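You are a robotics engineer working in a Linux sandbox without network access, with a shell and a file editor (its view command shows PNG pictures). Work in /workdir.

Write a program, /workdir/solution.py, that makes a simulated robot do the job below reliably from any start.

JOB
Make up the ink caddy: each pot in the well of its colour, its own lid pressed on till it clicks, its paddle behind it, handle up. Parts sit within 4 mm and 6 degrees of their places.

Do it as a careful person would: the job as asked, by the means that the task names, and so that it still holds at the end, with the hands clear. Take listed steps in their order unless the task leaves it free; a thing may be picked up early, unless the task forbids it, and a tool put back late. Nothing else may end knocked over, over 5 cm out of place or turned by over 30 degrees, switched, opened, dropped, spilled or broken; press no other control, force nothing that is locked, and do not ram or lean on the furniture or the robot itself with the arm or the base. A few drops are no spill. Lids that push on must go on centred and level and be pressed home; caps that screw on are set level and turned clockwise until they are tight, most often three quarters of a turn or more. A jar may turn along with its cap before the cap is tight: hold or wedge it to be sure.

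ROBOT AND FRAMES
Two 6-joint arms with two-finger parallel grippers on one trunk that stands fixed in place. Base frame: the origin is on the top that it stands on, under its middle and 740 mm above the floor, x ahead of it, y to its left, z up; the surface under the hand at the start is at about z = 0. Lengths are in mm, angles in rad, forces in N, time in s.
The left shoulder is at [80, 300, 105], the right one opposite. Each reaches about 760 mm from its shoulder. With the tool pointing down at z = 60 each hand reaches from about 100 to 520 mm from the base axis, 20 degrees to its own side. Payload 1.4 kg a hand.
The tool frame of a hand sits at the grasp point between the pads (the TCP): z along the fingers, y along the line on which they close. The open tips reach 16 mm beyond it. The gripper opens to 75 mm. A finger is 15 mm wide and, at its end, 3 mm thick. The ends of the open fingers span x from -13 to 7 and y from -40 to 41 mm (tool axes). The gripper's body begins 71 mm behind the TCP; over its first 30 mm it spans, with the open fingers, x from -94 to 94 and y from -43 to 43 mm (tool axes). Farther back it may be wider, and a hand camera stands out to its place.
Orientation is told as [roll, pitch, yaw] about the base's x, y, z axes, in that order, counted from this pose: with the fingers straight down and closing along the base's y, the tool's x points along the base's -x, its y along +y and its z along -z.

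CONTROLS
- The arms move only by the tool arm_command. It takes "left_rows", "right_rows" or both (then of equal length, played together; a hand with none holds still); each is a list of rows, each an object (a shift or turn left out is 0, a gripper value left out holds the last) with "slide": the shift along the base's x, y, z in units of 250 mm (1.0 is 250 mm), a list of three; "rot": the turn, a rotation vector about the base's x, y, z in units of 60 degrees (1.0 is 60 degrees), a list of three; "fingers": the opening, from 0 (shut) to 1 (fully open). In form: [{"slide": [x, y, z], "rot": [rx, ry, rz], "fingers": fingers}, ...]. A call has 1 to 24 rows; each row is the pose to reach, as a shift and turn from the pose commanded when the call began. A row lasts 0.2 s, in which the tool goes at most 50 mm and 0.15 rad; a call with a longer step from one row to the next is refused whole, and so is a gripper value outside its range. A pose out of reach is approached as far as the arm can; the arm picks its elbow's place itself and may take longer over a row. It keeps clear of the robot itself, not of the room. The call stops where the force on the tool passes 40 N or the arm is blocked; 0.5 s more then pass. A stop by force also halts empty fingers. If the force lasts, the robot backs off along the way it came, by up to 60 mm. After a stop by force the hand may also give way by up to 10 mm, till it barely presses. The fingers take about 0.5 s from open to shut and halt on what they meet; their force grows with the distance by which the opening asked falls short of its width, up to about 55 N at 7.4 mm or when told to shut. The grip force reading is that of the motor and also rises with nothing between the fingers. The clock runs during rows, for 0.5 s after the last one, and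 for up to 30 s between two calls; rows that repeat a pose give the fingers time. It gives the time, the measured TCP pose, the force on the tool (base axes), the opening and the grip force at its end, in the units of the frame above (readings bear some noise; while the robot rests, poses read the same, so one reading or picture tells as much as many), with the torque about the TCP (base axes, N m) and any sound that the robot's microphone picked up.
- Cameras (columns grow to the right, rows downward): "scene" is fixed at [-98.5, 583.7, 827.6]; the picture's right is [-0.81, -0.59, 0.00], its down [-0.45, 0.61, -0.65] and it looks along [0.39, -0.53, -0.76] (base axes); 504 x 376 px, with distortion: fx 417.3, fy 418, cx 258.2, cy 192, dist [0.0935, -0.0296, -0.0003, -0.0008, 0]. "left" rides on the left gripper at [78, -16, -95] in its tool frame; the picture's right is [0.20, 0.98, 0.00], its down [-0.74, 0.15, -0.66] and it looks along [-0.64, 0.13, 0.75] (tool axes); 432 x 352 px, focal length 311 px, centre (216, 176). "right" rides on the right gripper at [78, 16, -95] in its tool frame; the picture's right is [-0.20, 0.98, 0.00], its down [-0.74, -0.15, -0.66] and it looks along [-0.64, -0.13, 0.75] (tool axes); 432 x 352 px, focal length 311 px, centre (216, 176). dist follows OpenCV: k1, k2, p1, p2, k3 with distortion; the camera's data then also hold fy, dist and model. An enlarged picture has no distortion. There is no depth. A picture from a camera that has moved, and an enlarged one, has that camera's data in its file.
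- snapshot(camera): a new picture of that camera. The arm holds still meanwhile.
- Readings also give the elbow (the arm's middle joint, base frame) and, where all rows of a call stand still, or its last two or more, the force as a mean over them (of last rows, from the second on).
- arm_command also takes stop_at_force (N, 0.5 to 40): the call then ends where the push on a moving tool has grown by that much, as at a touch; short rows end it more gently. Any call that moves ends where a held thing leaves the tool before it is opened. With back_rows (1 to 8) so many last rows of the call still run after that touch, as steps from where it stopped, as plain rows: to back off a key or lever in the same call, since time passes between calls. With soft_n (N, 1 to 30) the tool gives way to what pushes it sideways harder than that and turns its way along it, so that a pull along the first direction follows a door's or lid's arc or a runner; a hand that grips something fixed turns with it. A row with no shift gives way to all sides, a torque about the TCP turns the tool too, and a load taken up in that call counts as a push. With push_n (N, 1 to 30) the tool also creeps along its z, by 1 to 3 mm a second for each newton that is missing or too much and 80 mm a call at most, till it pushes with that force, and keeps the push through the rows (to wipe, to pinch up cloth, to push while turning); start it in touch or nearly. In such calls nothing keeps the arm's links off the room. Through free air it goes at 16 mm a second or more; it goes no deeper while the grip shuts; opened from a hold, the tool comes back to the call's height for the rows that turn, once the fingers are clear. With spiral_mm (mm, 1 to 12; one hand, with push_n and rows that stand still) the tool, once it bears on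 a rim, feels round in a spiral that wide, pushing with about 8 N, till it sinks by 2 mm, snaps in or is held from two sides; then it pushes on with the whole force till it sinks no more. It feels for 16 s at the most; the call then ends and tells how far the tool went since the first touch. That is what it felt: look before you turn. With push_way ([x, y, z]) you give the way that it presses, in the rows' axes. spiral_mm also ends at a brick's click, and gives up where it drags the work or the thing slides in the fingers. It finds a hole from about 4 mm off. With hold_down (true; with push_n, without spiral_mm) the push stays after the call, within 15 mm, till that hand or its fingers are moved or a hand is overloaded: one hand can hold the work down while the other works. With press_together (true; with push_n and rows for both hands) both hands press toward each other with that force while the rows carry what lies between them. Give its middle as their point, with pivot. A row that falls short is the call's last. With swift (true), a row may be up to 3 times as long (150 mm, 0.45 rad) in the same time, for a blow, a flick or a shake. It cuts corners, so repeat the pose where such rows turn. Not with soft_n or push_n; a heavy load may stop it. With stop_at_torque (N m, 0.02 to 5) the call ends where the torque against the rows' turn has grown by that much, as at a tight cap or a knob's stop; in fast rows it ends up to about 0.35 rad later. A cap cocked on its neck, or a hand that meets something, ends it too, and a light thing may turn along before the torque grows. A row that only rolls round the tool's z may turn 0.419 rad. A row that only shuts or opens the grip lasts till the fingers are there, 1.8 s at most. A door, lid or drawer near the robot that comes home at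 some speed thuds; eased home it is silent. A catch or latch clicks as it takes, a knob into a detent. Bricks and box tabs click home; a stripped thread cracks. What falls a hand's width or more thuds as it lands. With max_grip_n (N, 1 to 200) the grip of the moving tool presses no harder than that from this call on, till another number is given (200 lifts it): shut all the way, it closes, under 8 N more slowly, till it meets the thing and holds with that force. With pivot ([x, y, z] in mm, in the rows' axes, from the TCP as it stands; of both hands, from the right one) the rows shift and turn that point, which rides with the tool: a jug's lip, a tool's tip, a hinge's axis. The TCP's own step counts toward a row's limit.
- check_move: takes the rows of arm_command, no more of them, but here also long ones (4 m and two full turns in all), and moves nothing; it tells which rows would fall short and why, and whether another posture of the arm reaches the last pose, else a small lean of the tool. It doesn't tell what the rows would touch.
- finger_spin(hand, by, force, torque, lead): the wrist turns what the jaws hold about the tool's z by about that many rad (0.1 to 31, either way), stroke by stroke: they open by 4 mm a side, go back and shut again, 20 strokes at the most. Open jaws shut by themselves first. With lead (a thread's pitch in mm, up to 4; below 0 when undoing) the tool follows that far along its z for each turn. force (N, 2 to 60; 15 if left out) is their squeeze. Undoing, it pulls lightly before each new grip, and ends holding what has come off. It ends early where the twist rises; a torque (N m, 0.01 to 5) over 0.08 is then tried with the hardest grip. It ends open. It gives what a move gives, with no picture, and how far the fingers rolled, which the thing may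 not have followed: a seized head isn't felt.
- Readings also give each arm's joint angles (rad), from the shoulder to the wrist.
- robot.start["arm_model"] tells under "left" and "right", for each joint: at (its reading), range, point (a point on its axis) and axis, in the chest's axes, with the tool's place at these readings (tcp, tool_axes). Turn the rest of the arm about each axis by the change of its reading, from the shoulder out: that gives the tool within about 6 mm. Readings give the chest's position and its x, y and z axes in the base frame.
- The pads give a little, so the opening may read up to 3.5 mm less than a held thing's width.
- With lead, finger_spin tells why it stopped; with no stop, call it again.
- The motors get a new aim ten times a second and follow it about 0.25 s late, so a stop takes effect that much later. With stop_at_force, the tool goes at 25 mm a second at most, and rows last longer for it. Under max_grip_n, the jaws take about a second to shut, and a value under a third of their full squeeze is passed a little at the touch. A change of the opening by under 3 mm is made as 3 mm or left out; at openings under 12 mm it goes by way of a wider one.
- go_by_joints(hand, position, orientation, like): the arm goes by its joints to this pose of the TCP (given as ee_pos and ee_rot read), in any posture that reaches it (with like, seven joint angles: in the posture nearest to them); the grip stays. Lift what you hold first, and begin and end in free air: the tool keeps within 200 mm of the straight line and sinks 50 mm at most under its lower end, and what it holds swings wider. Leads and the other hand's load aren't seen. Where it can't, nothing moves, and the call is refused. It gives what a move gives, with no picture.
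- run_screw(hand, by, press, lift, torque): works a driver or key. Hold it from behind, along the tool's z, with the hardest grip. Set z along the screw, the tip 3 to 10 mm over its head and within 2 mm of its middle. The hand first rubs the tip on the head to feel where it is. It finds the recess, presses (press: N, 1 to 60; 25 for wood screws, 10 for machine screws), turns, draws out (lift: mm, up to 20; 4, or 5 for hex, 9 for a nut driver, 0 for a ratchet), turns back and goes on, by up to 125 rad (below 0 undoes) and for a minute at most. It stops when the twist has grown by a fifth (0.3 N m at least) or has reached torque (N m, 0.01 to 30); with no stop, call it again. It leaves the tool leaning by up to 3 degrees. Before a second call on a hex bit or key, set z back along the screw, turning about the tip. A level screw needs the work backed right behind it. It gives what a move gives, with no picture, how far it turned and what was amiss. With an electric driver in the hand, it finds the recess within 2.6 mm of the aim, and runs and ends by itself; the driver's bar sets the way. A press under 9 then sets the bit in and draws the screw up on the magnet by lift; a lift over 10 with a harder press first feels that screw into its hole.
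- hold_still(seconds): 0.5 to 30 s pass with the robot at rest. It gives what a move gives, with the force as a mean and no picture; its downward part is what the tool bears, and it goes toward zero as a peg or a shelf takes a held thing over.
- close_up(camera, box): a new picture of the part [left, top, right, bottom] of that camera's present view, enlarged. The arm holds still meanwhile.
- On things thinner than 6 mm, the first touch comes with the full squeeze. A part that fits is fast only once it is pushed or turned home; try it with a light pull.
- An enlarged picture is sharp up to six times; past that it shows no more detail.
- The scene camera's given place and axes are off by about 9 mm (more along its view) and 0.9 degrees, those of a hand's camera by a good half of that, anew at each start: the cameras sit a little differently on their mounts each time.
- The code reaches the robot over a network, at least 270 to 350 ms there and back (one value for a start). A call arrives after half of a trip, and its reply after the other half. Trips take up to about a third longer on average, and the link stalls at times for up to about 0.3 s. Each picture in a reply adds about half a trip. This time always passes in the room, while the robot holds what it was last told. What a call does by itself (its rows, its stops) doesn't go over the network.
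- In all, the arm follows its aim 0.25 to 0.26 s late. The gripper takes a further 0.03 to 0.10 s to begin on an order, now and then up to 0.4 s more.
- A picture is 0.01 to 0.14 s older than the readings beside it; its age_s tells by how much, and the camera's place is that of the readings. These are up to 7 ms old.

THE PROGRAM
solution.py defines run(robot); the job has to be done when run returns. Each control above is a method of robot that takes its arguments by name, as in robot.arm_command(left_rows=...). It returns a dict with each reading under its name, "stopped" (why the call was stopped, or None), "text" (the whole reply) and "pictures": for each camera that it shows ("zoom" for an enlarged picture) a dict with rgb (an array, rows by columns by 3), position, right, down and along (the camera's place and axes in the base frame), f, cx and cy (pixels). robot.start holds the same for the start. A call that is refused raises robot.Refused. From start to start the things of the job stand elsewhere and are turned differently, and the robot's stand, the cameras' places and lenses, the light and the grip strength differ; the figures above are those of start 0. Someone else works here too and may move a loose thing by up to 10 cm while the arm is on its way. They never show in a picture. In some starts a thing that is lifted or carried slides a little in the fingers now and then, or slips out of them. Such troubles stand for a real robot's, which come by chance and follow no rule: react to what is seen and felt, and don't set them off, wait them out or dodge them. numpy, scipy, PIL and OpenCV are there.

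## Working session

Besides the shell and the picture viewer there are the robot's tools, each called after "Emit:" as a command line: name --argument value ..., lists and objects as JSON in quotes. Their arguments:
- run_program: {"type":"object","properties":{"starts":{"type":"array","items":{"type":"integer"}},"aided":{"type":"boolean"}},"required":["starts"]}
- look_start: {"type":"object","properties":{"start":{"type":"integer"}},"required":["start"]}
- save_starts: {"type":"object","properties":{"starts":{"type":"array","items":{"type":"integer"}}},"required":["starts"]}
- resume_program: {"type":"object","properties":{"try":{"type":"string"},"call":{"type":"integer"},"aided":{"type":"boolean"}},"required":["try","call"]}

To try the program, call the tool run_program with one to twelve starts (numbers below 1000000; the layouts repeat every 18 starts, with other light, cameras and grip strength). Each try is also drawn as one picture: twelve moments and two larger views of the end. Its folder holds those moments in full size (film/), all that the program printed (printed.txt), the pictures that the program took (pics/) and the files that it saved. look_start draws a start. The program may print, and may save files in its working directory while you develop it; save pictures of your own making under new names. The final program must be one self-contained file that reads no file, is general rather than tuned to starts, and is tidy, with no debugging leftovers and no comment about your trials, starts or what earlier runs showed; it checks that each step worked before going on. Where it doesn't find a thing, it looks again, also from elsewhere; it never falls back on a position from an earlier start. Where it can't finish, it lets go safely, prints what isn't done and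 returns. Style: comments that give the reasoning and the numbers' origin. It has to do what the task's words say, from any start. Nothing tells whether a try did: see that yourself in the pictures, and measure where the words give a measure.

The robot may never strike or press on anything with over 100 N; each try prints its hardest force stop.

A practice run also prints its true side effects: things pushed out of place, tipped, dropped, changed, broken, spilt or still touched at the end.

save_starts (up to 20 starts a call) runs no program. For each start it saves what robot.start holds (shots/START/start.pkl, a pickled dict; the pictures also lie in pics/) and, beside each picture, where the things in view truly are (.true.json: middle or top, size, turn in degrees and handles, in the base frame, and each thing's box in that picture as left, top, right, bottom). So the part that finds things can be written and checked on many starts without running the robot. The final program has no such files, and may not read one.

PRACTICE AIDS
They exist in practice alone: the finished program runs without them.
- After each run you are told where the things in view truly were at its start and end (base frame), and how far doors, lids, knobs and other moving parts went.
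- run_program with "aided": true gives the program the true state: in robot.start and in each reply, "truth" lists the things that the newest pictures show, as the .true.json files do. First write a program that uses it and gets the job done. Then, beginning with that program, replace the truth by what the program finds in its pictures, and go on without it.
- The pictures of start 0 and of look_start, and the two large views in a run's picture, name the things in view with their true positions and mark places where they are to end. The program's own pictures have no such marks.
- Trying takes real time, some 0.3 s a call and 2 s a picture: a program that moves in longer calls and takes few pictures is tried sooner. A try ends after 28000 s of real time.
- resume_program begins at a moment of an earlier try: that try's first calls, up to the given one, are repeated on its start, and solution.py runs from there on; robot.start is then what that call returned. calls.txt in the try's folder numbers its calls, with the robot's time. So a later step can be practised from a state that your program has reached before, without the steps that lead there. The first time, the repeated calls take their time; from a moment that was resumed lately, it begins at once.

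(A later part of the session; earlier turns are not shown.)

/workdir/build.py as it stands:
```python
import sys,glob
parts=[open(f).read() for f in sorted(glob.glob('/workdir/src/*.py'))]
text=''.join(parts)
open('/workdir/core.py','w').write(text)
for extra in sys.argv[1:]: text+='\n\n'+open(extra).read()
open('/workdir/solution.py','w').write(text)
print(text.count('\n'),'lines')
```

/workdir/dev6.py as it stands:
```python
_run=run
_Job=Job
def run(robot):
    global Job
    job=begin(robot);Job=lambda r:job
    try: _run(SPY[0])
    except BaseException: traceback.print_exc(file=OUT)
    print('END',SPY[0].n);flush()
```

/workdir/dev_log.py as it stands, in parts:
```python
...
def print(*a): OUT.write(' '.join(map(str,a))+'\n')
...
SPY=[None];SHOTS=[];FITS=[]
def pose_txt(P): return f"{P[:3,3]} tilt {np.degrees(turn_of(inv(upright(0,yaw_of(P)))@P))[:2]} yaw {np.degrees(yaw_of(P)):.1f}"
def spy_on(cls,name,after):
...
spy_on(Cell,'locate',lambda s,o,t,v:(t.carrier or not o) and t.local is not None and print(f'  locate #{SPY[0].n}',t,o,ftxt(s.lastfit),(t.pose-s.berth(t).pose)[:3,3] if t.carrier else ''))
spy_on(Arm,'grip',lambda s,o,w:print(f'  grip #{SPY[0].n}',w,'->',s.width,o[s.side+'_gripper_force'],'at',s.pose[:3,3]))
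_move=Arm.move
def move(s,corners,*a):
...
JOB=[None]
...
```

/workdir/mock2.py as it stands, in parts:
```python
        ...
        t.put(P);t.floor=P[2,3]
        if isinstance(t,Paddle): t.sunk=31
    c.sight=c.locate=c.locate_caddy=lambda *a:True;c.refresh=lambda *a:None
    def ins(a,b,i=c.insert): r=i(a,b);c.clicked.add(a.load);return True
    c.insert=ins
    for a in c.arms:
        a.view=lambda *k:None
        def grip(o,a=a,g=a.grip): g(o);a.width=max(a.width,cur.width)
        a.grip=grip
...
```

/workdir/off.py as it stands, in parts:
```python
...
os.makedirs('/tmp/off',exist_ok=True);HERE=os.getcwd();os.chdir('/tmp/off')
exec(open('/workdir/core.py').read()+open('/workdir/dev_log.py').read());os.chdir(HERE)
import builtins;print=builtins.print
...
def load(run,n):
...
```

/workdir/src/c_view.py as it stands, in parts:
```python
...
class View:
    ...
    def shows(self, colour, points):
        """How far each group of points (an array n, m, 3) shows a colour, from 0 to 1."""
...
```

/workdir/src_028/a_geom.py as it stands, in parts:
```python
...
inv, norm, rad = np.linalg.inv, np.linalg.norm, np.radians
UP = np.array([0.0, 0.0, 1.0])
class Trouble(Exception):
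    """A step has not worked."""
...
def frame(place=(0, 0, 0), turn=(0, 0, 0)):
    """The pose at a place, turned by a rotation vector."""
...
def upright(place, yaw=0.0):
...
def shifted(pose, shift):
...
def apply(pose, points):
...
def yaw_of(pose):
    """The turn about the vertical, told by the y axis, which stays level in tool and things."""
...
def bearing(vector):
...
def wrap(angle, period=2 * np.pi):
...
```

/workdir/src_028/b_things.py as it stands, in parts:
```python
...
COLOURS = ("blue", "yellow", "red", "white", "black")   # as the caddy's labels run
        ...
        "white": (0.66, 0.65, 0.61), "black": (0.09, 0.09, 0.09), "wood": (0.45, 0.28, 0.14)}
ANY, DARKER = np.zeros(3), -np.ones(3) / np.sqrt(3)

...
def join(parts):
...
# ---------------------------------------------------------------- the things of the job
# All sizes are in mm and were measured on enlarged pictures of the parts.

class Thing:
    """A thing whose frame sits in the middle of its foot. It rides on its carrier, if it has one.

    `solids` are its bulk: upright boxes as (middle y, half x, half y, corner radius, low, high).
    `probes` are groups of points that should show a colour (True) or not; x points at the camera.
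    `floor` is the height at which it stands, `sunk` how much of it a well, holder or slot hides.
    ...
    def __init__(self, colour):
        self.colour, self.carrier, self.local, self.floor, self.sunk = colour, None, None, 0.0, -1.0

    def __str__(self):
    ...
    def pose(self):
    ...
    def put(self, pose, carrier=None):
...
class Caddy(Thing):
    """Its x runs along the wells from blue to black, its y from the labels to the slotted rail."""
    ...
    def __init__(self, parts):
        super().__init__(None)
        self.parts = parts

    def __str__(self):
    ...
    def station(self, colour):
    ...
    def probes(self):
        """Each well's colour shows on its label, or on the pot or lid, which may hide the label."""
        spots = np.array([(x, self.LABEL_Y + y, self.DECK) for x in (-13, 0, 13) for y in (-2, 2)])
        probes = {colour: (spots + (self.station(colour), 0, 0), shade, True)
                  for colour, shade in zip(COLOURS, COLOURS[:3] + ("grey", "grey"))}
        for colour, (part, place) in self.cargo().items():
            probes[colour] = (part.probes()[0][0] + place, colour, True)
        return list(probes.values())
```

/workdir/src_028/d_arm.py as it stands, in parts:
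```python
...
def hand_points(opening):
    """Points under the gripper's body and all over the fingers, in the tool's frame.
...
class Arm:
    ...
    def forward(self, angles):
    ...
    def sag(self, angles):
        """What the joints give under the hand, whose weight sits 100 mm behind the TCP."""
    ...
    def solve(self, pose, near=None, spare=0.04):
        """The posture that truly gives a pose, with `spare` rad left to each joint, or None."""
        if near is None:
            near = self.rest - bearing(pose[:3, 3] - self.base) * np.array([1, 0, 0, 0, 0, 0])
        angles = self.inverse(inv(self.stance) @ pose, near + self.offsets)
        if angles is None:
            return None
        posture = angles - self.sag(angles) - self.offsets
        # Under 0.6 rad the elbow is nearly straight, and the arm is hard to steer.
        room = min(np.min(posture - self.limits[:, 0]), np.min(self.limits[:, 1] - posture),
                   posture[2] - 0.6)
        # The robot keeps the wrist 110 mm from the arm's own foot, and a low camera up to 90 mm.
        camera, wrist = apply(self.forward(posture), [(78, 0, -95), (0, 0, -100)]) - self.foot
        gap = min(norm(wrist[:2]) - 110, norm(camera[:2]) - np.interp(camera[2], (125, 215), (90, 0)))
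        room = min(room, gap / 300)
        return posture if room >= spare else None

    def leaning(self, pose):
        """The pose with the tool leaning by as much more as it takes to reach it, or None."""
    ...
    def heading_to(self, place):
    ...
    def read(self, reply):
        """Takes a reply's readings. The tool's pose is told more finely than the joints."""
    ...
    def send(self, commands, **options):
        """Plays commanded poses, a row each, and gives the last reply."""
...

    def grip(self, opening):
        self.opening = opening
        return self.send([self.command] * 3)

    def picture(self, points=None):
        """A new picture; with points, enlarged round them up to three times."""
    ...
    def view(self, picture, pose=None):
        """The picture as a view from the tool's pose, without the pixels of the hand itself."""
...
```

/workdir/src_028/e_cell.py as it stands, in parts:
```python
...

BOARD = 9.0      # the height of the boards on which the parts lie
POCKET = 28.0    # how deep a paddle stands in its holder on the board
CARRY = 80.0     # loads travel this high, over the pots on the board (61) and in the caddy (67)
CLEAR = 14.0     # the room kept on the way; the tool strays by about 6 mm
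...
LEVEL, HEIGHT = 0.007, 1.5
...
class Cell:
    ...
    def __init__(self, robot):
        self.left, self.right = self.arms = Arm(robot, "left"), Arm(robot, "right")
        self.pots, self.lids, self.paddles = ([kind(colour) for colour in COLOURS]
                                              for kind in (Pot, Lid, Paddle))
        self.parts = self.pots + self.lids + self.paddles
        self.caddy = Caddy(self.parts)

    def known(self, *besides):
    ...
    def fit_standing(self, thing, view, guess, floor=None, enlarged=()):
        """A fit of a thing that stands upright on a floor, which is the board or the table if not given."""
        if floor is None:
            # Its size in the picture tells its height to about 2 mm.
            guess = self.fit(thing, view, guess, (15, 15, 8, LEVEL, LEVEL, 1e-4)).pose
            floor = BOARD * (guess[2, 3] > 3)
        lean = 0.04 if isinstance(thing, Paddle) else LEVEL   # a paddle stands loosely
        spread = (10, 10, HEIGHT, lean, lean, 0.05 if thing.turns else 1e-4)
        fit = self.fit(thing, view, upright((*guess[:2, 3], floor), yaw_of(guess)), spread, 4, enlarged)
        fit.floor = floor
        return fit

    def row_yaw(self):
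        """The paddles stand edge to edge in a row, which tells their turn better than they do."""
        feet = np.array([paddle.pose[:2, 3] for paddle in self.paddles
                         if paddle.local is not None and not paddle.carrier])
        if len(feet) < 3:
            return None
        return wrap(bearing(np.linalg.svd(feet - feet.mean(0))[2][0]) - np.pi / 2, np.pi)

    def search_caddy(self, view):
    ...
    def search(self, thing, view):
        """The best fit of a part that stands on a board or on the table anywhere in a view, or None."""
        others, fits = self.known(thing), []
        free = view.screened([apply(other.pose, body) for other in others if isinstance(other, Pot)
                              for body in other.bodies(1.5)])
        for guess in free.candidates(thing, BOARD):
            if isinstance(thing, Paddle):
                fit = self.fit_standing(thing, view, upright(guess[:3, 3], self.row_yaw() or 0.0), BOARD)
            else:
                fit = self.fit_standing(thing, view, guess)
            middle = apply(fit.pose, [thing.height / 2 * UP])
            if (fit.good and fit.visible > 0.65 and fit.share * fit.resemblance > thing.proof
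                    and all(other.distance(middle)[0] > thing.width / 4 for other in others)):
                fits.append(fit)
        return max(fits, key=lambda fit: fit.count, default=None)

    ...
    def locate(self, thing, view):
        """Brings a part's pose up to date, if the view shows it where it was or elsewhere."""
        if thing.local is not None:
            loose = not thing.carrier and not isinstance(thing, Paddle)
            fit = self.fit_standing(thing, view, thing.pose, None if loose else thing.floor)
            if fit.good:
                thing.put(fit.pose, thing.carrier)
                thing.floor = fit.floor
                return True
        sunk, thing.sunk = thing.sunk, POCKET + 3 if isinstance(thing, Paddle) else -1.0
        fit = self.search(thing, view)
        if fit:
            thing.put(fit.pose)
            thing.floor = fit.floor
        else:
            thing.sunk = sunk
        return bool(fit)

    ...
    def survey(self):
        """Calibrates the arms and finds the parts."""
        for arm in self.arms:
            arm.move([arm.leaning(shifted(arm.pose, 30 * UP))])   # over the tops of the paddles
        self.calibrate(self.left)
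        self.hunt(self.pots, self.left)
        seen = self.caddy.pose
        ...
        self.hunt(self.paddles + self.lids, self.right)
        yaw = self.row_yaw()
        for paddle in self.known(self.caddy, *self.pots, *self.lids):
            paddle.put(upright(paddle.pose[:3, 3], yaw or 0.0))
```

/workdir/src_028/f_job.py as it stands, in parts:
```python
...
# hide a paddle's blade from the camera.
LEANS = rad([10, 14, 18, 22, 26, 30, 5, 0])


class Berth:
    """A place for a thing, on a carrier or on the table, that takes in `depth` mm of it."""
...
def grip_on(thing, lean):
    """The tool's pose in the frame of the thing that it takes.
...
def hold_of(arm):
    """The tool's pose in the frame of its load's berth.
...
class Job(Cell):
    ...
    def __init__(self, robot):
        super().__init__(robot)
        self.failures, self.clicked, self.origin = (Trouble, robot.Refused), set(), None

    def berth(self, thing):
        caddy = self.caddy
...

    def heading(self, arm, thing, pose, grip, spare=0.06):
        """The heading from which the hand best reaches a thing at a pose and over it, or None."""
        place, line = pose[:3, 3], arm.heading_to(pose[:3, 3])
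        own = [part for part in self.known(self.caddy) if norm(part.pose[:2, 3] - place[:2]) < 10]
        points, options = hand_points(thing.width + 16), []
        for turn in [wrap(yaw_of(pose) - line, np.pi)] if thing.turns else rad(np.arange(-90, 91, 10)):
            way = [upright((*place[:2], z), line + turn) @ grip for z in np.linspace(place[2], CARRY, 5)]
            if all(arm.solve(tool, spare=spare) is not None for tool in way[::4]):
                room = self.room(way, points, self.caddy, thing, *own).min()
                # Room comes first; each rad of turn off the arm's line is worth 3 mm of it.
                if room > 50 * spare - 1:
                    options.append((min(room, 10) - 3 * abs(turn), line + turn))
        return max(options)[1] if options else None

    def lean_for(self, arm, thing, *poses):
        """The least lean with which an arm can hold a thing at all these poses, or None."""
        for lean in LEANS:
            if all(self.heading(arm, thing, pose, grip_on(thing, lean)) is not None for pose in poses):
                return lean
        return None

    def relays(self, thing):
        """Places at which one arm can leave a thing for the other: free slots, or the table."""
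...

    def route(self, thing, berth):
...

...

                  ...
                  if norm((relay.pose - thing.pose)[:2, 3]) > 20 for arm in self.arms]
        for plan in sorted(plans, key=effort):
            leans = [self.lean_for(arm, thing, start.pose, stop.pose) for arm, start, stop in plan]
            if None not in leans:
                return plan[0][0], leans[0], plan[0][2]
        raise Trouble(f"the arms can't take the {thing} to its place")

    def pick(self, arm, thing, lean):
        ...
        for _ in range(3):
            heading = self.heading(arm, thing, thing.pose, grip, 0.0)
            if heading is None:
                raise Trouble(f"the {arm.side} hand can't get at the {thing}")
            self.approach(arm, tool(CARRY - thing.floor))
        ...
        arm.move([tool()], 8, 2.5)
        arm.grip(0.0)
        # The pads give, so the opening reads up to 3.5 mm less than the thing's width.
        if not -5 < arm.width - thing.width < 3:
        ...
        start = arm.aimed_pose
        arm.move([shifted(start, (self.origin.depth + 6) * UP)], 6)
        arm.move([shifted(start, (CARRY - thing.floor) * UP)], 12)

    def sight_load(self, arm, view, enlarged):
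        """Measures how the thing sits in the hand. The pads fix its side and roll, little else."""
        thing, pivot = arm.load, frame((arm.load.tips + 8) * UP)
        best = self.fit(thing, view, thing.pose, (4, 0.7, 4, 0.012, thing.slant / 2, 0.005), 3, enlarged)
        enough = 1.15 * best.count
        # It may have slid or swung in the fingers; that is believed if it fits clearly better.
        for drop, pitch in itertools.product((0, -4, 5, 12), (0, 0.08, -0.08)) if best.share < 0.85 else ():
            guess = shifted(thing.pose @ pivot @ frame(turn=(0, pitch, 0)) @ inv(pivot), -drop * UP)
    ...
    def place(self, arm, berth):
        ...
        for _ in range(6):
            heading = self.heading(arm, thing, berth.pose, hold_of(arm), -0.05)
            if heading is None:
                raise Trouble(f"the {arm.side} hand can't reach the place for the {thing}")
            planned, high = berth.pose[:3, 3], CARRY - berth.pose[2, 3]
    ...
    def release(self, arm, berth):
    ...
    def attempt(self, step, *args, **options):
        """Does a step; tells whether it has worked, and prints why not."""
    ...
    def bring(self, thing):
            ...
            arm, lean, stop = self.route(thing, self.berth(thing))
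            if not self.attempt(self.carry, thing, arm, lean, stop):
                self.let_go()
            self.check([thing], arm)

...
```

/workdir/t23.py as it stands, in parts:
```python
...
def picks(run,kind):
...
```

```bash
cd /workdir && cat > ed.py <<'EOF'
def sub(path, old, new, count=1):
    s=open('src/'+path).read()
    assert s.count(old)==count,(path,old,s.count(old))
    open('src/'+path,'w').write(s.replace(old,new))
EOF
python3 - <<'EOF'
from ed import sub
sub('b_things.py','''ANY, DARKER =''','''# What is left of a colour where its brightness can't be relied on.
HUE = dict(zip(COLOURS, ("blue", "yellow", "red", "grey", "grey")))
ANY, DARKER =''')
sub('b_things.py','''        probes = {colour: (spots + (self.station(colour), 0, 0), shade, True)
                  for colour, shade in zip(COLOURS, COLOURS[:3] + ("grey", "grey"))}
''','''        probes = {colour: (spots + (self.station(colour), 0, 0), HUE[colour], True) for colour in COLOURS}
''')
# ---- arm
sub('d_arm.py','''        posture = angles - self.sag(angles) - self.offsets
        # Under 0.6 rad the elbow is nearly straight, and the arm is hard to steer.
        room = min(np.min(posture - self.limits[:, 0]), np.min(self.limits[:, 1] - posture),
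                   posture[2] - 0.6)
        # The robot keeps the wrist 110 mm from the arm's own foot, and a low camera up to 90 mm.
        camera, wrist = apply(self.forward(posture), [(78, 0, -95), (0, 0, -100)]) - self.foot
        gap = min(norm(wrist[:2]) - 110, norm(camera[:2]) - np.interp(camera[2], (125, 215), (90, 0)))
        room = min(room, gap / 300)
        return posture if room >= spare else None
''','''        posture = angles - self.sag(angles) - self.offsets
        return posture if self.leeway(posture) >= spare else None

    def leeway(self, posture):
        """How far a posture stays from the arm's limits, in rad or in units of 300 mm."""
        # The robot keeps the wrist 110 mm from the arm's own foot, and a low camera up to 95 mm.
        camera, wrist = apply(self.forward(posture), [(78, 0, -95), (0, 0, -100)]) - self.foot
        gap = min(norm(wrist[:2]) - 110, norm(camera[:2]) - np.interp(camera[2], (125, 215), (95, 0)))
        # Under 0.6 rad the elbow is nearly straight, and the arm is hard to steer.
        return min(*(posture - self.limits[:, 0]), *(self.limits[:, 1] - posture), posture[2] - 0.6, gap / 300)
''')
sub('d_arm.py','''    def grip(self, opening):
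        self.opening = opening
        return self.send([self.command] * 3)
''','''    def grip(self, opening, squeeze=200):
        self.opening = opening
        return self.send([self.command] * 3, max_grip_n=squeeze)
''')
# ---- cell
sub('e_cell.py','POCKET = 28.0 ','POCKET = 29.0 ')
sub('e_cell.py','POCKET + 3 if','POCKET if')
sub('e_cell.py','''        self.caddy = Caddy(self.parts)
''','''        self.caddy, self.row = Caddy(self.parts), 0.0
''')
sub('e_cell.py','''            # Its size in the picture tells its height to about 2 mm.
            guess = self.fit(thing, view, guess, (15, 15, 8, LEVEL, LEVEL, 1e-4)).pose
            floor = BOARD * (guess[2, 3] > 3)
        lean = 0.04 if isinstance(thing, Paddle) else LEVEL   # a paddle stands loosely
        spread = (10, 10, HEIGHT, lean, lean, 0.05 if thing.turns else 1e-4)
        fit = self.fit(thing, view, upright((*guess[:2, 3], floor), yaw_of(guess)), spread, 4, enlarged)
        fit.floor = floor
        return fit

    def row_yaw(self):
        """The paddles stand edge to edge in a row, which tells their turn better than they do."""
        feet = np.array([paddle.pose[:2, 3] for paddle in self.paddles
                         if paddle.local is not None and not paddle.carrier])
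        if len(feet) < 3:
            return None
        return wrap(bearing(np.linalg.svd(feet - feet.mean(0))[2][0]) - np.pi / 2, np.pi)
''','''            # Its size in the picture tells its height: 7 to 10 mm on a board, up to 5 on the table.
            guess = self.fit(thing, view, guess, (15, 15, 8, LEVEL, LEVEL, 1e-4)).pose
            floor = BOARD * (guess[2, 3] > (5 if thing.floor else 6.5))
        yaw, pitches, turns = yaw_of(guess), [0], (LEVEL, LEVEL, 0.05 if thing.turns else 1e-4)
        if isinstance(thing, Paddle):
            # It stands loosely, and leans to the front or the back by up to 0.07 rad.
            yaw, pitches, turns = self.row_yaw() if floor == BOARD else yaw, (0, 0.06, -0.06), (0.03, 0.05, 0.005)
        guess = upright((*guess[:2, 3], floor), yaw)
        fit = max((self.fit(thing, view, guess @ frame(turn=(0, pitch, 0)), (10, 10, HEIGHT, *turns), 4, enlarged)
                   for pitch in pitches), key=lambda fit: fit.count)
        fit.floor = floor
        return fit

    def row_yaw(self):
        """The paddles stand edge to edge in a row, which tells their turn better than they do."""
        lips = [apply(paddle.pose, POCKET * UP) for paddle in self.known()
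                if isinstance(paddle, Paddle) and not paddle.carrier]
        yaws = [wrap(bearing(one - other) - np.pi / 2, np.pi)
                for one, other in itertools.combinations(lips, 2) if norm(one - other) > 80]
        if len(yaws) > 2 and np.ptp(yaws) < 0.1:
            self.row = np.mean(yaws)
        return self.row
''')
sub('e_cell.py','''            if isinstance(thing, Paddle):
                fit = self.fit_standing(thing, view, upright(guess[:3, 3], self.row_yaw() or 0.0), BOARD)
            else:
                fit = self.fit_standing(thing, view, guess)
''','''            fit = self.fit_standing(thing, view, guess, BOARD if isinstance(thing, Paddle) else None)
''')
sub('e_cell.py','''        yaw = self.row_yaw()
        for paddle in self.known(self.caddy, *self.pots, *self.lids):
            paddle.put(upright(paddle.pose[:3, 3], yaw or 0.0))
''','')
sub('e_cell.py','''BOARD = 9.0      # the height of the boards on which the parts lie
POCKET = 29.0    # how deep a paddle stands in its holder on the board
''','')
sub('b_things.py','''# All sizes are in mm and were measured on enlarged pictures of the parts.

''','''# All sizes are in mm and were measured on enlarged pictures of the parts.

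BOARD = 9.0     # the height of the boards on which the parts lie
POCKET = 29.0   # how deep a paddle stands in its holder on the board


''')
sub('b_things.py','''        self.colour, self.carrier, self.local, self.floor, self.sunk = colour, None, None, 0.0, -1.0
''','''        self.colour, self.carrier, self.local, self.floor, self.sunk = colour, None, None, BOARD, -1.0
''')
sub('b_things.py','''        self.parts = parts
''','''        self.parts, self.floor = parts, 0.0
''')
# ---- job
sub('f_job.py','''    def heading(self, arm, thing, pose, grip, spare=0.06):
        """The heading from which the hand best reaches a thing at a pose and over it, or None."""
        place, line = pose[:3, 3], arm.heading_to(pose[:3, 3])
        own = [part for part in self.known(self.caddy) if norm(part.pose[:2, 3] - place[:2]) < 10]
        points, options = hand_points(thing.width + 16), []
        for turn in [wrap(yaw_of(pose) - line, np.pi)] if thing.turns else rad(np.arange(-90, 91, 10)):
            way = [upright((*place[:2], z), line + turn) @ grip for z in np.linspace(place[2], CARRY, 5)]
            if all(arm.solve(tool, spare=spare) is not None for tool in way[::4]):
                room = self.room(way, points, self.caddy, thing, *own).min()
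                # Room comes first; each rad of turn off the arm's line is worth 3 mm of it.
                if room > 50 * spare - 1:
                    options.append((min(room, 10) - 3 * abs(turn), line + turn))
        return max(options)[1] if options else None

    def lean_for(self, arm, thing, *poses):
        """The least lean with which an arm can hold a thing at all these poses, or None."""
        for lean in LEANS:
            if all(self.heading(arm, thing, pose, grip_on(thing, lean)) is not None for pose in poses):
                return lean
        return None
''','''    def access(self, arm, thing, pose, grip):
        """How well the hand reaches a thing at a pose and over it, and from which heading best.

        The measure is the room that is left to the things round it and to the arm's own limits,
        in mm up to AMPLE. Each rad of turn off the arm's line counts as 3 mm less.
        """
        place, line = pose[:3, 3], arm.heading_to(pose[:3, 3])
        own = [part for part in self.known(self.caddy) if norm(part.pose[:2, 3] - place[:2]) < 10]
        points, best = hand_points(thing.width + 16), (-np.inf, None)
        for turn in [wrap(yaw_of(pose) - line, np.pi)] if thing.turns else TURNS:
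            cost = 0 if thing.turns else 3 * abs(turn)
            if best[0] >= AMPLE - cost:
                break
            way = [upright((*place[:2], z), line + turn) @ grip for z in np.linspace(place[2], CARRY, 5)]
            ends = [arm.solve(tool, spare=-0.05) for tool in way[::4]]
            if all(end is not None for end in ends):
                room = min(AMPLE, *(150 * arm.leeway(end) for end in ends),
                           *self.room(way, points, self.caddy, thing, *own))
                best = max(best, (room - cost, line + turn))
        return best

    def heading(self, arm, thing, pose, grip):
        room, heading = self.access(arm, thing, pose, grip)
        if room < -6:
            raise Trouble(f"the {arm.side} hand can't reach {pose[:3, 3].round()} with the {thing}")
        return heading

    def lean_for(self, arm, thing, *poses):
        """How well an arm can hold a thing at all these poses, and with which lean best.

        Each rad off the usual lean counts as 15 mm less room, and each go made with it as 3 mm.
        """
        best = -np.inf, None
        for lean in LEANS:
            cost = 15 * abs(lean - LEANS[0]) + 3 * self.goes[thing, arm, lean]
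            if AMPLE - cost > best[0]:
                room = min(self.access(arm, thing, pose, grip_on(thing, lean))[0] for pose in poses)
                best = max(best, (room - cost, lean, room), key=lambda option: option[0])
        return best[-1], best[1]
''')
EOF
```

```text
(no output)
```

```bash
cd /workdir && python3 - <<'EOF'
from ed import sub
s=open('src/f_job.py').read()
a=s.index('    def access(self');b=s.index('    def relays(self')
s=s[:a]+'''    def access(self, arm, thing, pose, grip):
        """The best heading from which the hand reaches a thing at a pose, and the room it leaves.

        Room is what is left to the things round about, and nearness to the arm's own limits is
        counted as lack of room. A rad of turn off the arm's line is worth 3 mm of it.
        """
        place, line = pose[:3, 3], arm.heading_to(pose[:3, 3])
        own = [part for part in self.known(self.caddy) if norm(part.pose[:2, 3] - place[:2]) < 10]
        points, merit, best = hand_points(thing.width + 16), -np.inf, (None, -np.inf)
        for turn in [wrap(yaw_of(pose) - line, np.pi)] if thing.turns else TURNS:
            if AMPLE - 3 * abs(turn) <= merit:
                break
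            way = [upright((*place[:2], z), line + turn) @ grip for z in np.linspace(place[2], CARRY, 5)]
            ends = [arm.solve(tool, spare=-0.05) for tool in way[::4]]
            if all(end is not None for end in ends):
                room = min(np.interp(min(map(arm.leeway, ends)), (-0.05, 0.06, 0.1), (-3, 2, AMPLE)),
                           self.room(way, points, self.caddy, thing, *own).min())
                if room - 3 * abs(turn) > merit:
                    merit, best = room - 3 * abs(turn), (line + turn, room)
        return best

    def lean_for(self, arm, thing, *poses):
        """The best lean with which an arm holds a thing at all these poses, and the least room.

        A rad off the usual lean is worth 10 mm of room, and each go that has failed with it 2 mm.
        """
        merit, best = -np.inf, (None, -np.inf)
        for lean in LEANS:
            cost = 10 * abs(lean - LEANS[0]) + 2 * self.setbacks[thing, arm, lean]
            if AMPLE - cost > merit:
                rooms = [self.access(arm, thing, pose, grip_on(thing, lean))[1] for pose in poses]
                # The tightest place counts most.
                if np.mean(rooms + [min(rooms)] * 2) - cost > merit:
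                    merit, best = np.mean(rooms + [min(rooms)] * 2) - cost, (lean, min(rooms))
        return best

'''+s[b:]
open('src/f_job.py','w').write(s)
sub('f_job.py','''        for plan in sorted(plans, key=effort):
            leans = [self.lean_for(arm, thing, start.pose, stop.pose) for arm, start, stop in plan]
            if None not in leans:
                return plan[0][0], leans[0], plan[0][2]
        raise Trouble(f"the arms can't take the {thing} to its place")
''','''        most, best = -1.0, None
        for plan in sorted(plans, key=effort):
            leans, rooms = zip(*(self.lean_for(arm, thing, start.pose, stop.pose) for arm, start, stop in plan))
            if min(rooms) > most:
                most, best = min(rooms), (plan[0][0], leans[0], plan[0][2])
            if most >= 2:
                break
        if not best:
            raise Trouble(f"the arms can't take the {thing} to its place")
        return best
''')
sub('f_job.py','''LEANS = rad([10, 14, 18, 22, 26, 30, 5, 0])
''','''LEANS = rad([10, 14, 18, 22, 26, 30, 5, 0])
TURNS = rad(sorted(range(-90, 91, 10), key=abs))   # how the hand may turn on a round thing
AMPLE = 10.0   # more room than this round the hand gains nothing
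''')
sub('f_job.py','''        self.failures, self.clicked, self.origin = (Trouble, robot.Refused), set(), None
''','''        self.failures, self.clicked, self.origin = (Trouble, robot.Refused), set(), None
        self.setbacks = collections.Counter()
''')
sub('f_job.py','''            heading = self.heading(arm, thing, thing.pose, grip, 0.0)
            if heading is None:
''','''            heading, room = self.access(arm, thing, thing.pose, grip)
            if room < -2:
''')
sub('f_job.py','''            heading = self.heading(arm, thing, berth.pose, hold_of(arm), -0.05)
            if heading is None:
''','''            heading, room = self.access(arm, thing, berth.pose, hold_of(arm))
            if room < -4:
''')
sub('f_job.py','''        arm.grip(0.0)
        # The pads give''','''        # A paddle that is held fast wedges in its holder; held lightly, it gives way to it.
        arm.grip(0.0, 8 if isinstance(thing, Paddle) else 200)
        # The pads give''')
sub('f_job.py','''        arm.move([shifted(start, (self.origin.depth + 6) * UP)], 6)
        arm.move([shifted(start, (CARRY - thing.floor) * UP)], 12)
''','''        arm.move([shifted(start, (self.origin.depth + 6) * UP)], 6)
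        if isinstance(thing, Paddle):
            blade = apply(thing.pose, list(itertools.product([-2], (-4, 0, 4), (14, 18, 22))))
            if arm.view(arm.picture()).shows(HUE[thing.colour], blade[None])[0] < 0.3:
                arm.move([start], 6)
                self.release(arm, self.origin)
                raise Trouble(f"the {thing} doesn't come out of its holder")
            arm.grip(0.0)
        arm.move([shifted(start, (CARRY - thing.floor) * UP)], 12)
''')
sub('f_job.py','''            if not self.attempt(self.carry, thing, arm, lean, stop):
''','''            if not self.attempt(self.carry, thing, arm, lean, stop):
                self.setbacks[thing, arm, lean] += 1
''')
EOF
python3 build.py dev_log.py dev6.py; sed -i 's/t.sunk=31/t.sunk=29/' mock2.py; sed -i 's/a.view=lambda \*k:None/a.view=lambda *k:type("V",(),dict(shows=lambda *a:[1]))()/; s/def grip(o,a=a,g=a.grip)/def grip(o,s=0,a=a,g=a.grip)/' mock2.py; sed -i 's/c.insert=ins/c.insert=ins;c.check=lambda *a:None/' mock2.py; (time python3 mock2.py 4 7 11 ) > /tmp/a.txt 2>&1 & (time python3 mock2.py 1 3 13) > /tmp/b.txt 2>&1; wait; cat /tmp/a.txt /tmp/b.txt
```

```text
1606 lines
4 [372.  -2.] 357 2682 16 
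 blu l10 r10,yel l10 r10,red l14,whi l10,bla l10,
,bla r10 l10,whi r10 l10,red r10,yel r10,blu r10,
,bla r14 l14,whi r26,red r14,yel r10,blu r10,

7 [366. -37.] 343 2613 16 
 bla l10 r10,whi l10 r10,red l14,yel l10,blu l10,
,blu r10 l10,yel r10,red r10,whi r10,bla r10,
,blu r30 l18,yel r30,red r18,whi r14,bla r10,

11 [335. 105.] 382 2917 18 
 bla l10,whi l10,red l10,yel l10,blu l10,
,blu r10 l10,yel r10 l10,red r10 l10,whi r10,bla r10,
,blu r18 l22,yel r18 l22,red r18 l22,whi r26,bla r18,


real	0m50.578s
user	0m50.192s
sys	0m0.270s
1 [308. -19.] 306 2279 14 
 bla l10 r10,whi l14,red l10,yel l10,blu l10,
,blu r14,yel r10,red r10,whi r10,bla r10,
,blu r14 l18,yel r22,red r14,whi r10,bla r10,

3 [369.   6.] 342 2569 16 
 bla l10 r10,whi l14,red l10,yel l10,blu l10,
,blu r10 l10,yel r14,red r10,whi r10,bla r10,
,blu r26 l22,yel r26 l22,red r26,whi r18,bla r10,

13 [387.  11.] 365 2790 17 
 bla l10 r10,whi l18,red l10,yel l10,blu l10,
,blu r10 l10,yel r10 l10,red r10,whi r10,bla r10,
,blu r30 l26,yel r30 l26,red r30,whi r18,bla r14,


real	0m48.273s
user	0m47.217s
sys	0m0.228s
```

```bash
cd /workdir && cat > t26.py <<'EOF'
from t23 import *
for run in sorted(glob.glob('runs/028_*')):
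    run=run[5:];out=[]
    for cur,a,b,L in picks(run,'paddle'):
        job,arm,v=load(run,b);th=arm.load
        if not th: continue
        th.local=inv(grip_on(th,rad(float(cur[5]))))
        blade=apply(th.pose,list(itertools.product([-2],(-4,0,4),(14,18,22))))
        out.append(f"{cur[1][:3]}{cur[5]}:{v.shows(HUE[th.colour],blade[None])[0]:.2f}")
    print(run,' '.join(out))
EOF
sleep 1; python3 t26.py
```

```text
028_start1 blu18:1.00 blu14:1.00 yel18:1.00 red10:1.00 whi10:1.00 bla10:1.00
028_start11 blu18:1.00 blu26:1.00 yel18:1.00 yel26:1.00 red18:1.00 red26:1.00 whi26:1.00 bla18:1.00
028_start13 blu26:0.99 blu22:1.00 yel26:0.89 yel22:1.00 red26:1.00 whi14:1.00 bla10:1.00
028_start3 blu22:1.00 blu22:1.00 yel22:1.00 yel22:1.00 red22:1.00 whi14:1.00 bla10:1.00
028_start4 bla10:1.00 bla14:1.00 whi22:1.00 red10:1.00 yel10:1.00 blu10:1.00
028_start7 blu26:1.00 blu22:1.00 yel26:1.00 red18:0.00 red18:1.00 whi10:0.40
```

```bash
cd /workdir && grep -n -A22 "== red paddle #581" runs/028_start7/log.txt | cut -c1-170; ls runs/028_start7/ov | awk -F. '$1>581 && $1<616' | tr '\n' ' '; python3 mont.py pics/m.png 3 0.6 $(ls runs/028_start7/ov/*.jpg | awk -F'[/.]' '$4>583 && $4<612' | head -6)
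```

```text
353:== red paddle #581 right 18 direct [432.2 -34.9  14.2]
354-  grip #587 0.0 -> 13.1 58.5 at [ 399.7 -378.7   82.1]
355-the red paddle isn't seen in the right hand
356-  load #595 [44 0.56 r0.24 v0.43] in hand [ 8.3 -0.5 66.1] [ 371.5 -377.7   83.5] tilt [0.2 1. ] yaw -5.5
357-  miss [-32.8   3.9  75. ] 
358-  settle #601 [-0.8 -0.9  1.8]
359-  load #603 [49 0.61 r0.30 v0.44] in hand [ 8.9 -0.4 68.6] [ 403.7 -382.5   48.8] tilt [-0.1  1. ] yaw -5.7
360-  miss [-0.6 -0.8 40.3] 
361-  settle #608 [-0.7  0.1 -0.1]
362-  load #610 [62 0.62 r0.47 v0.56] in hand [12.1 -0.5 81.4] [ 404.3 -381.6   36.3] tilt [-0.1 -1.2] yaw -5.6
363-  miss [ 0.  -0.  27.8] 
364-  insert #612 True [ 2.4 -0.4 -4.2] aim [-1.9  0.7  1.1] F [ 2.  -0.2  1.7]
365-  grip #614 23.6 -> 24.0 0.1 at [ 394.5 -381.6   86.1]
366-hunt # 617 missing [] ['red paddle [ 403.8 -382.5    8.7] 9']
367-== red paddle #617 right 18 direct [432.2 -34.9  14.2]
368-  settle #622 [ 1.2 -0.2 -0.5]
369-  grip #624 0.0 -> 13.1 57.9 at [ 401.2 -379.3   81.9]
370-  load #629 [55 0.50 r0.62 v0.61] in hand [20.6 -0.9 76. ] [390.6 -31.4  76.5] tilt [-0.5  1.1] yaw -4.9
371-  caddy True [150 0.76 r1.00 v0.11] [382.5 -31.6   0.6] tilt [-0.1  0.1] yaw -94.9
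372-  miss [-40.7   4.3  62. ] 
373-  settle #634 [-0.3 -0.3  0.5]
374-  load #636 [71 0.65 r0.68 v0.61] in hand [20.8 -0.7 76.6] [431.1 -35.8  60.3] tilt [0.1 2.4] yaw -4.9
375-  caddy True [96 0.77 r1.00 v0.07] [382.2 -31.5   0.1] tilt [0.1 0. ] yaw -94.9
583.jpg 585.jpg 592.jpg 595.jpg 603.jpg 610.jpg 
```

View /workdir/pics/m.png

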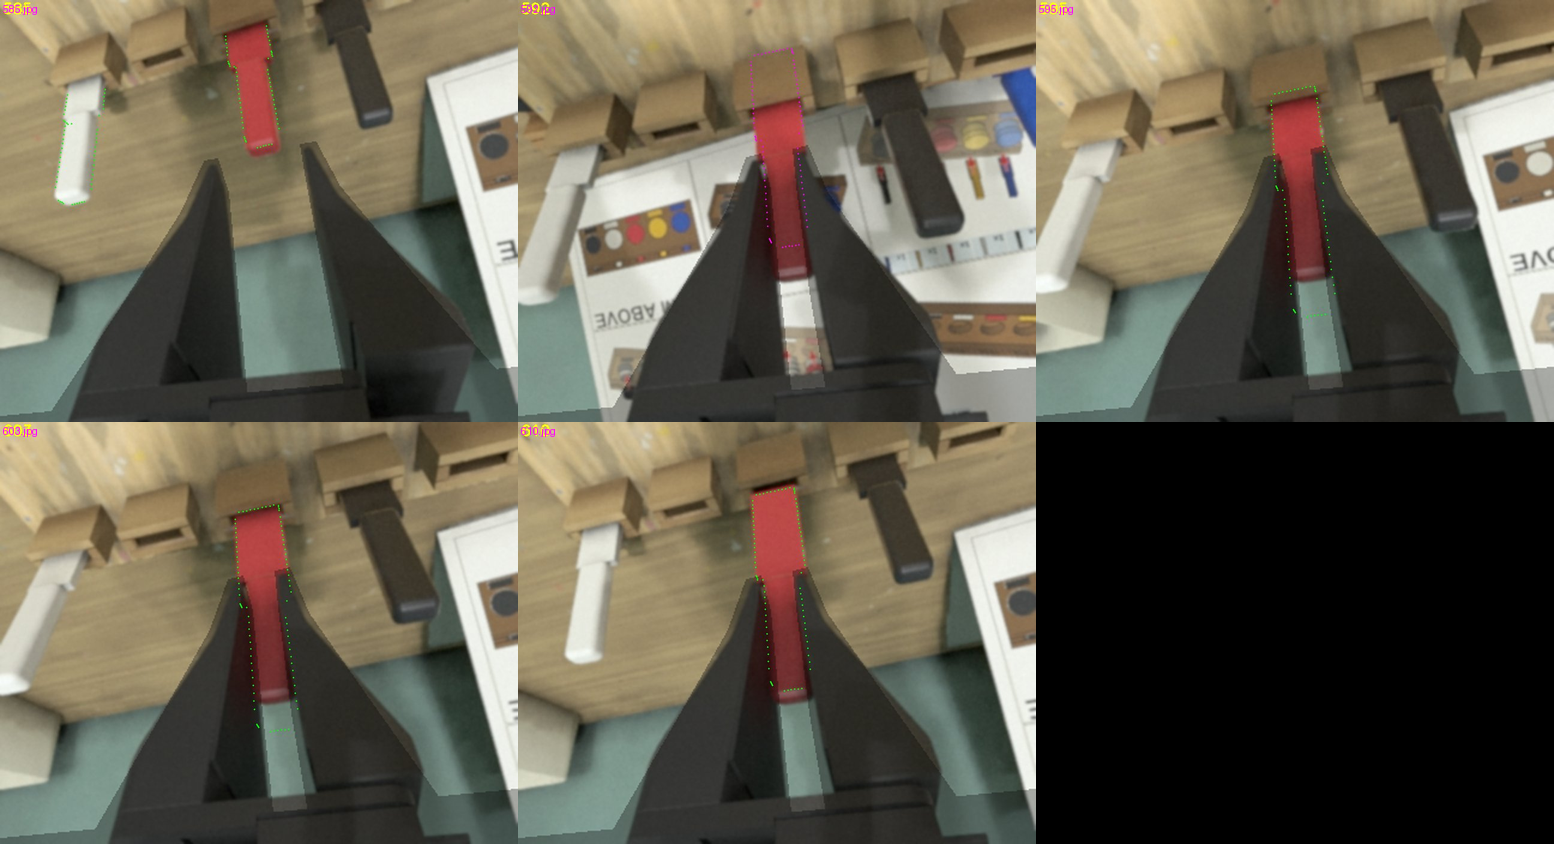

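```bash
cd /workdir && sed -i 's/(14,18,22)/(10,13,16)/' t26.py && python3 t26.py && python3 - <<'EOF'
from ed import sub
sub('f_job.py','(14, 18, 22)','(10, 13, 16)')
sub('f_job.py','blade[None])[0] < 0.3','blade[None])[0] < 0.45')
EOF
python3 - <<'EOF'
s=open('/workdir/dev_log.py').read()
s=s.replace("spy_on(Arm,'grip',lambda s,o,w:","spy_on(Arm,'grip',lambda s,o,w,*q:")
s+='''
def _shows(s,o,c,p):
    if p.shape[:2]==(1,9): print(f'  free #{SPY[0].n}',o,'row',np.degrees(JOB[0].row).round(1),[pose_txt(a.load.pose) for a in JOB[0].arms if a.load])
spy_on(View,'shows',_shows)
'''
open('/workdir/dev_log.py','w').write(s)
EOF
python3 build.py dev_log.py dev6.py
```

```text
028_start1 blu18:1.00 blu14:1.00 yel18:1.00 red10:1.00 whi10:1.00 bla10:1.00
028_start11 blu18:1.00 blu26:1.00 yel18:1.00 yel26:1.00 red18:1.00 red26:1.00 whi26:1.00 bla18:1.00
028_start13 blu26:0.98 blu22:1.00 yel26:0.79 yel22:1.00 red26:1.00 whi14:1.00 bla10:1.00
028_start3 blu22:1.00 blu22:1.00 yel22:1.00 yel22:1.00 red22:1.00 whi14:1.00 bla10:1.00
028_start4 bla10:1.00 bla14:0.96 whi22:1.00 red10:1.00 yel10:1.00 blu10:1.00
028_start7 blu26:1.00 blu22:1.00 yel26:1.00 red18:0.00 red18:1.00 whi10:0.01
1610 lines
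```

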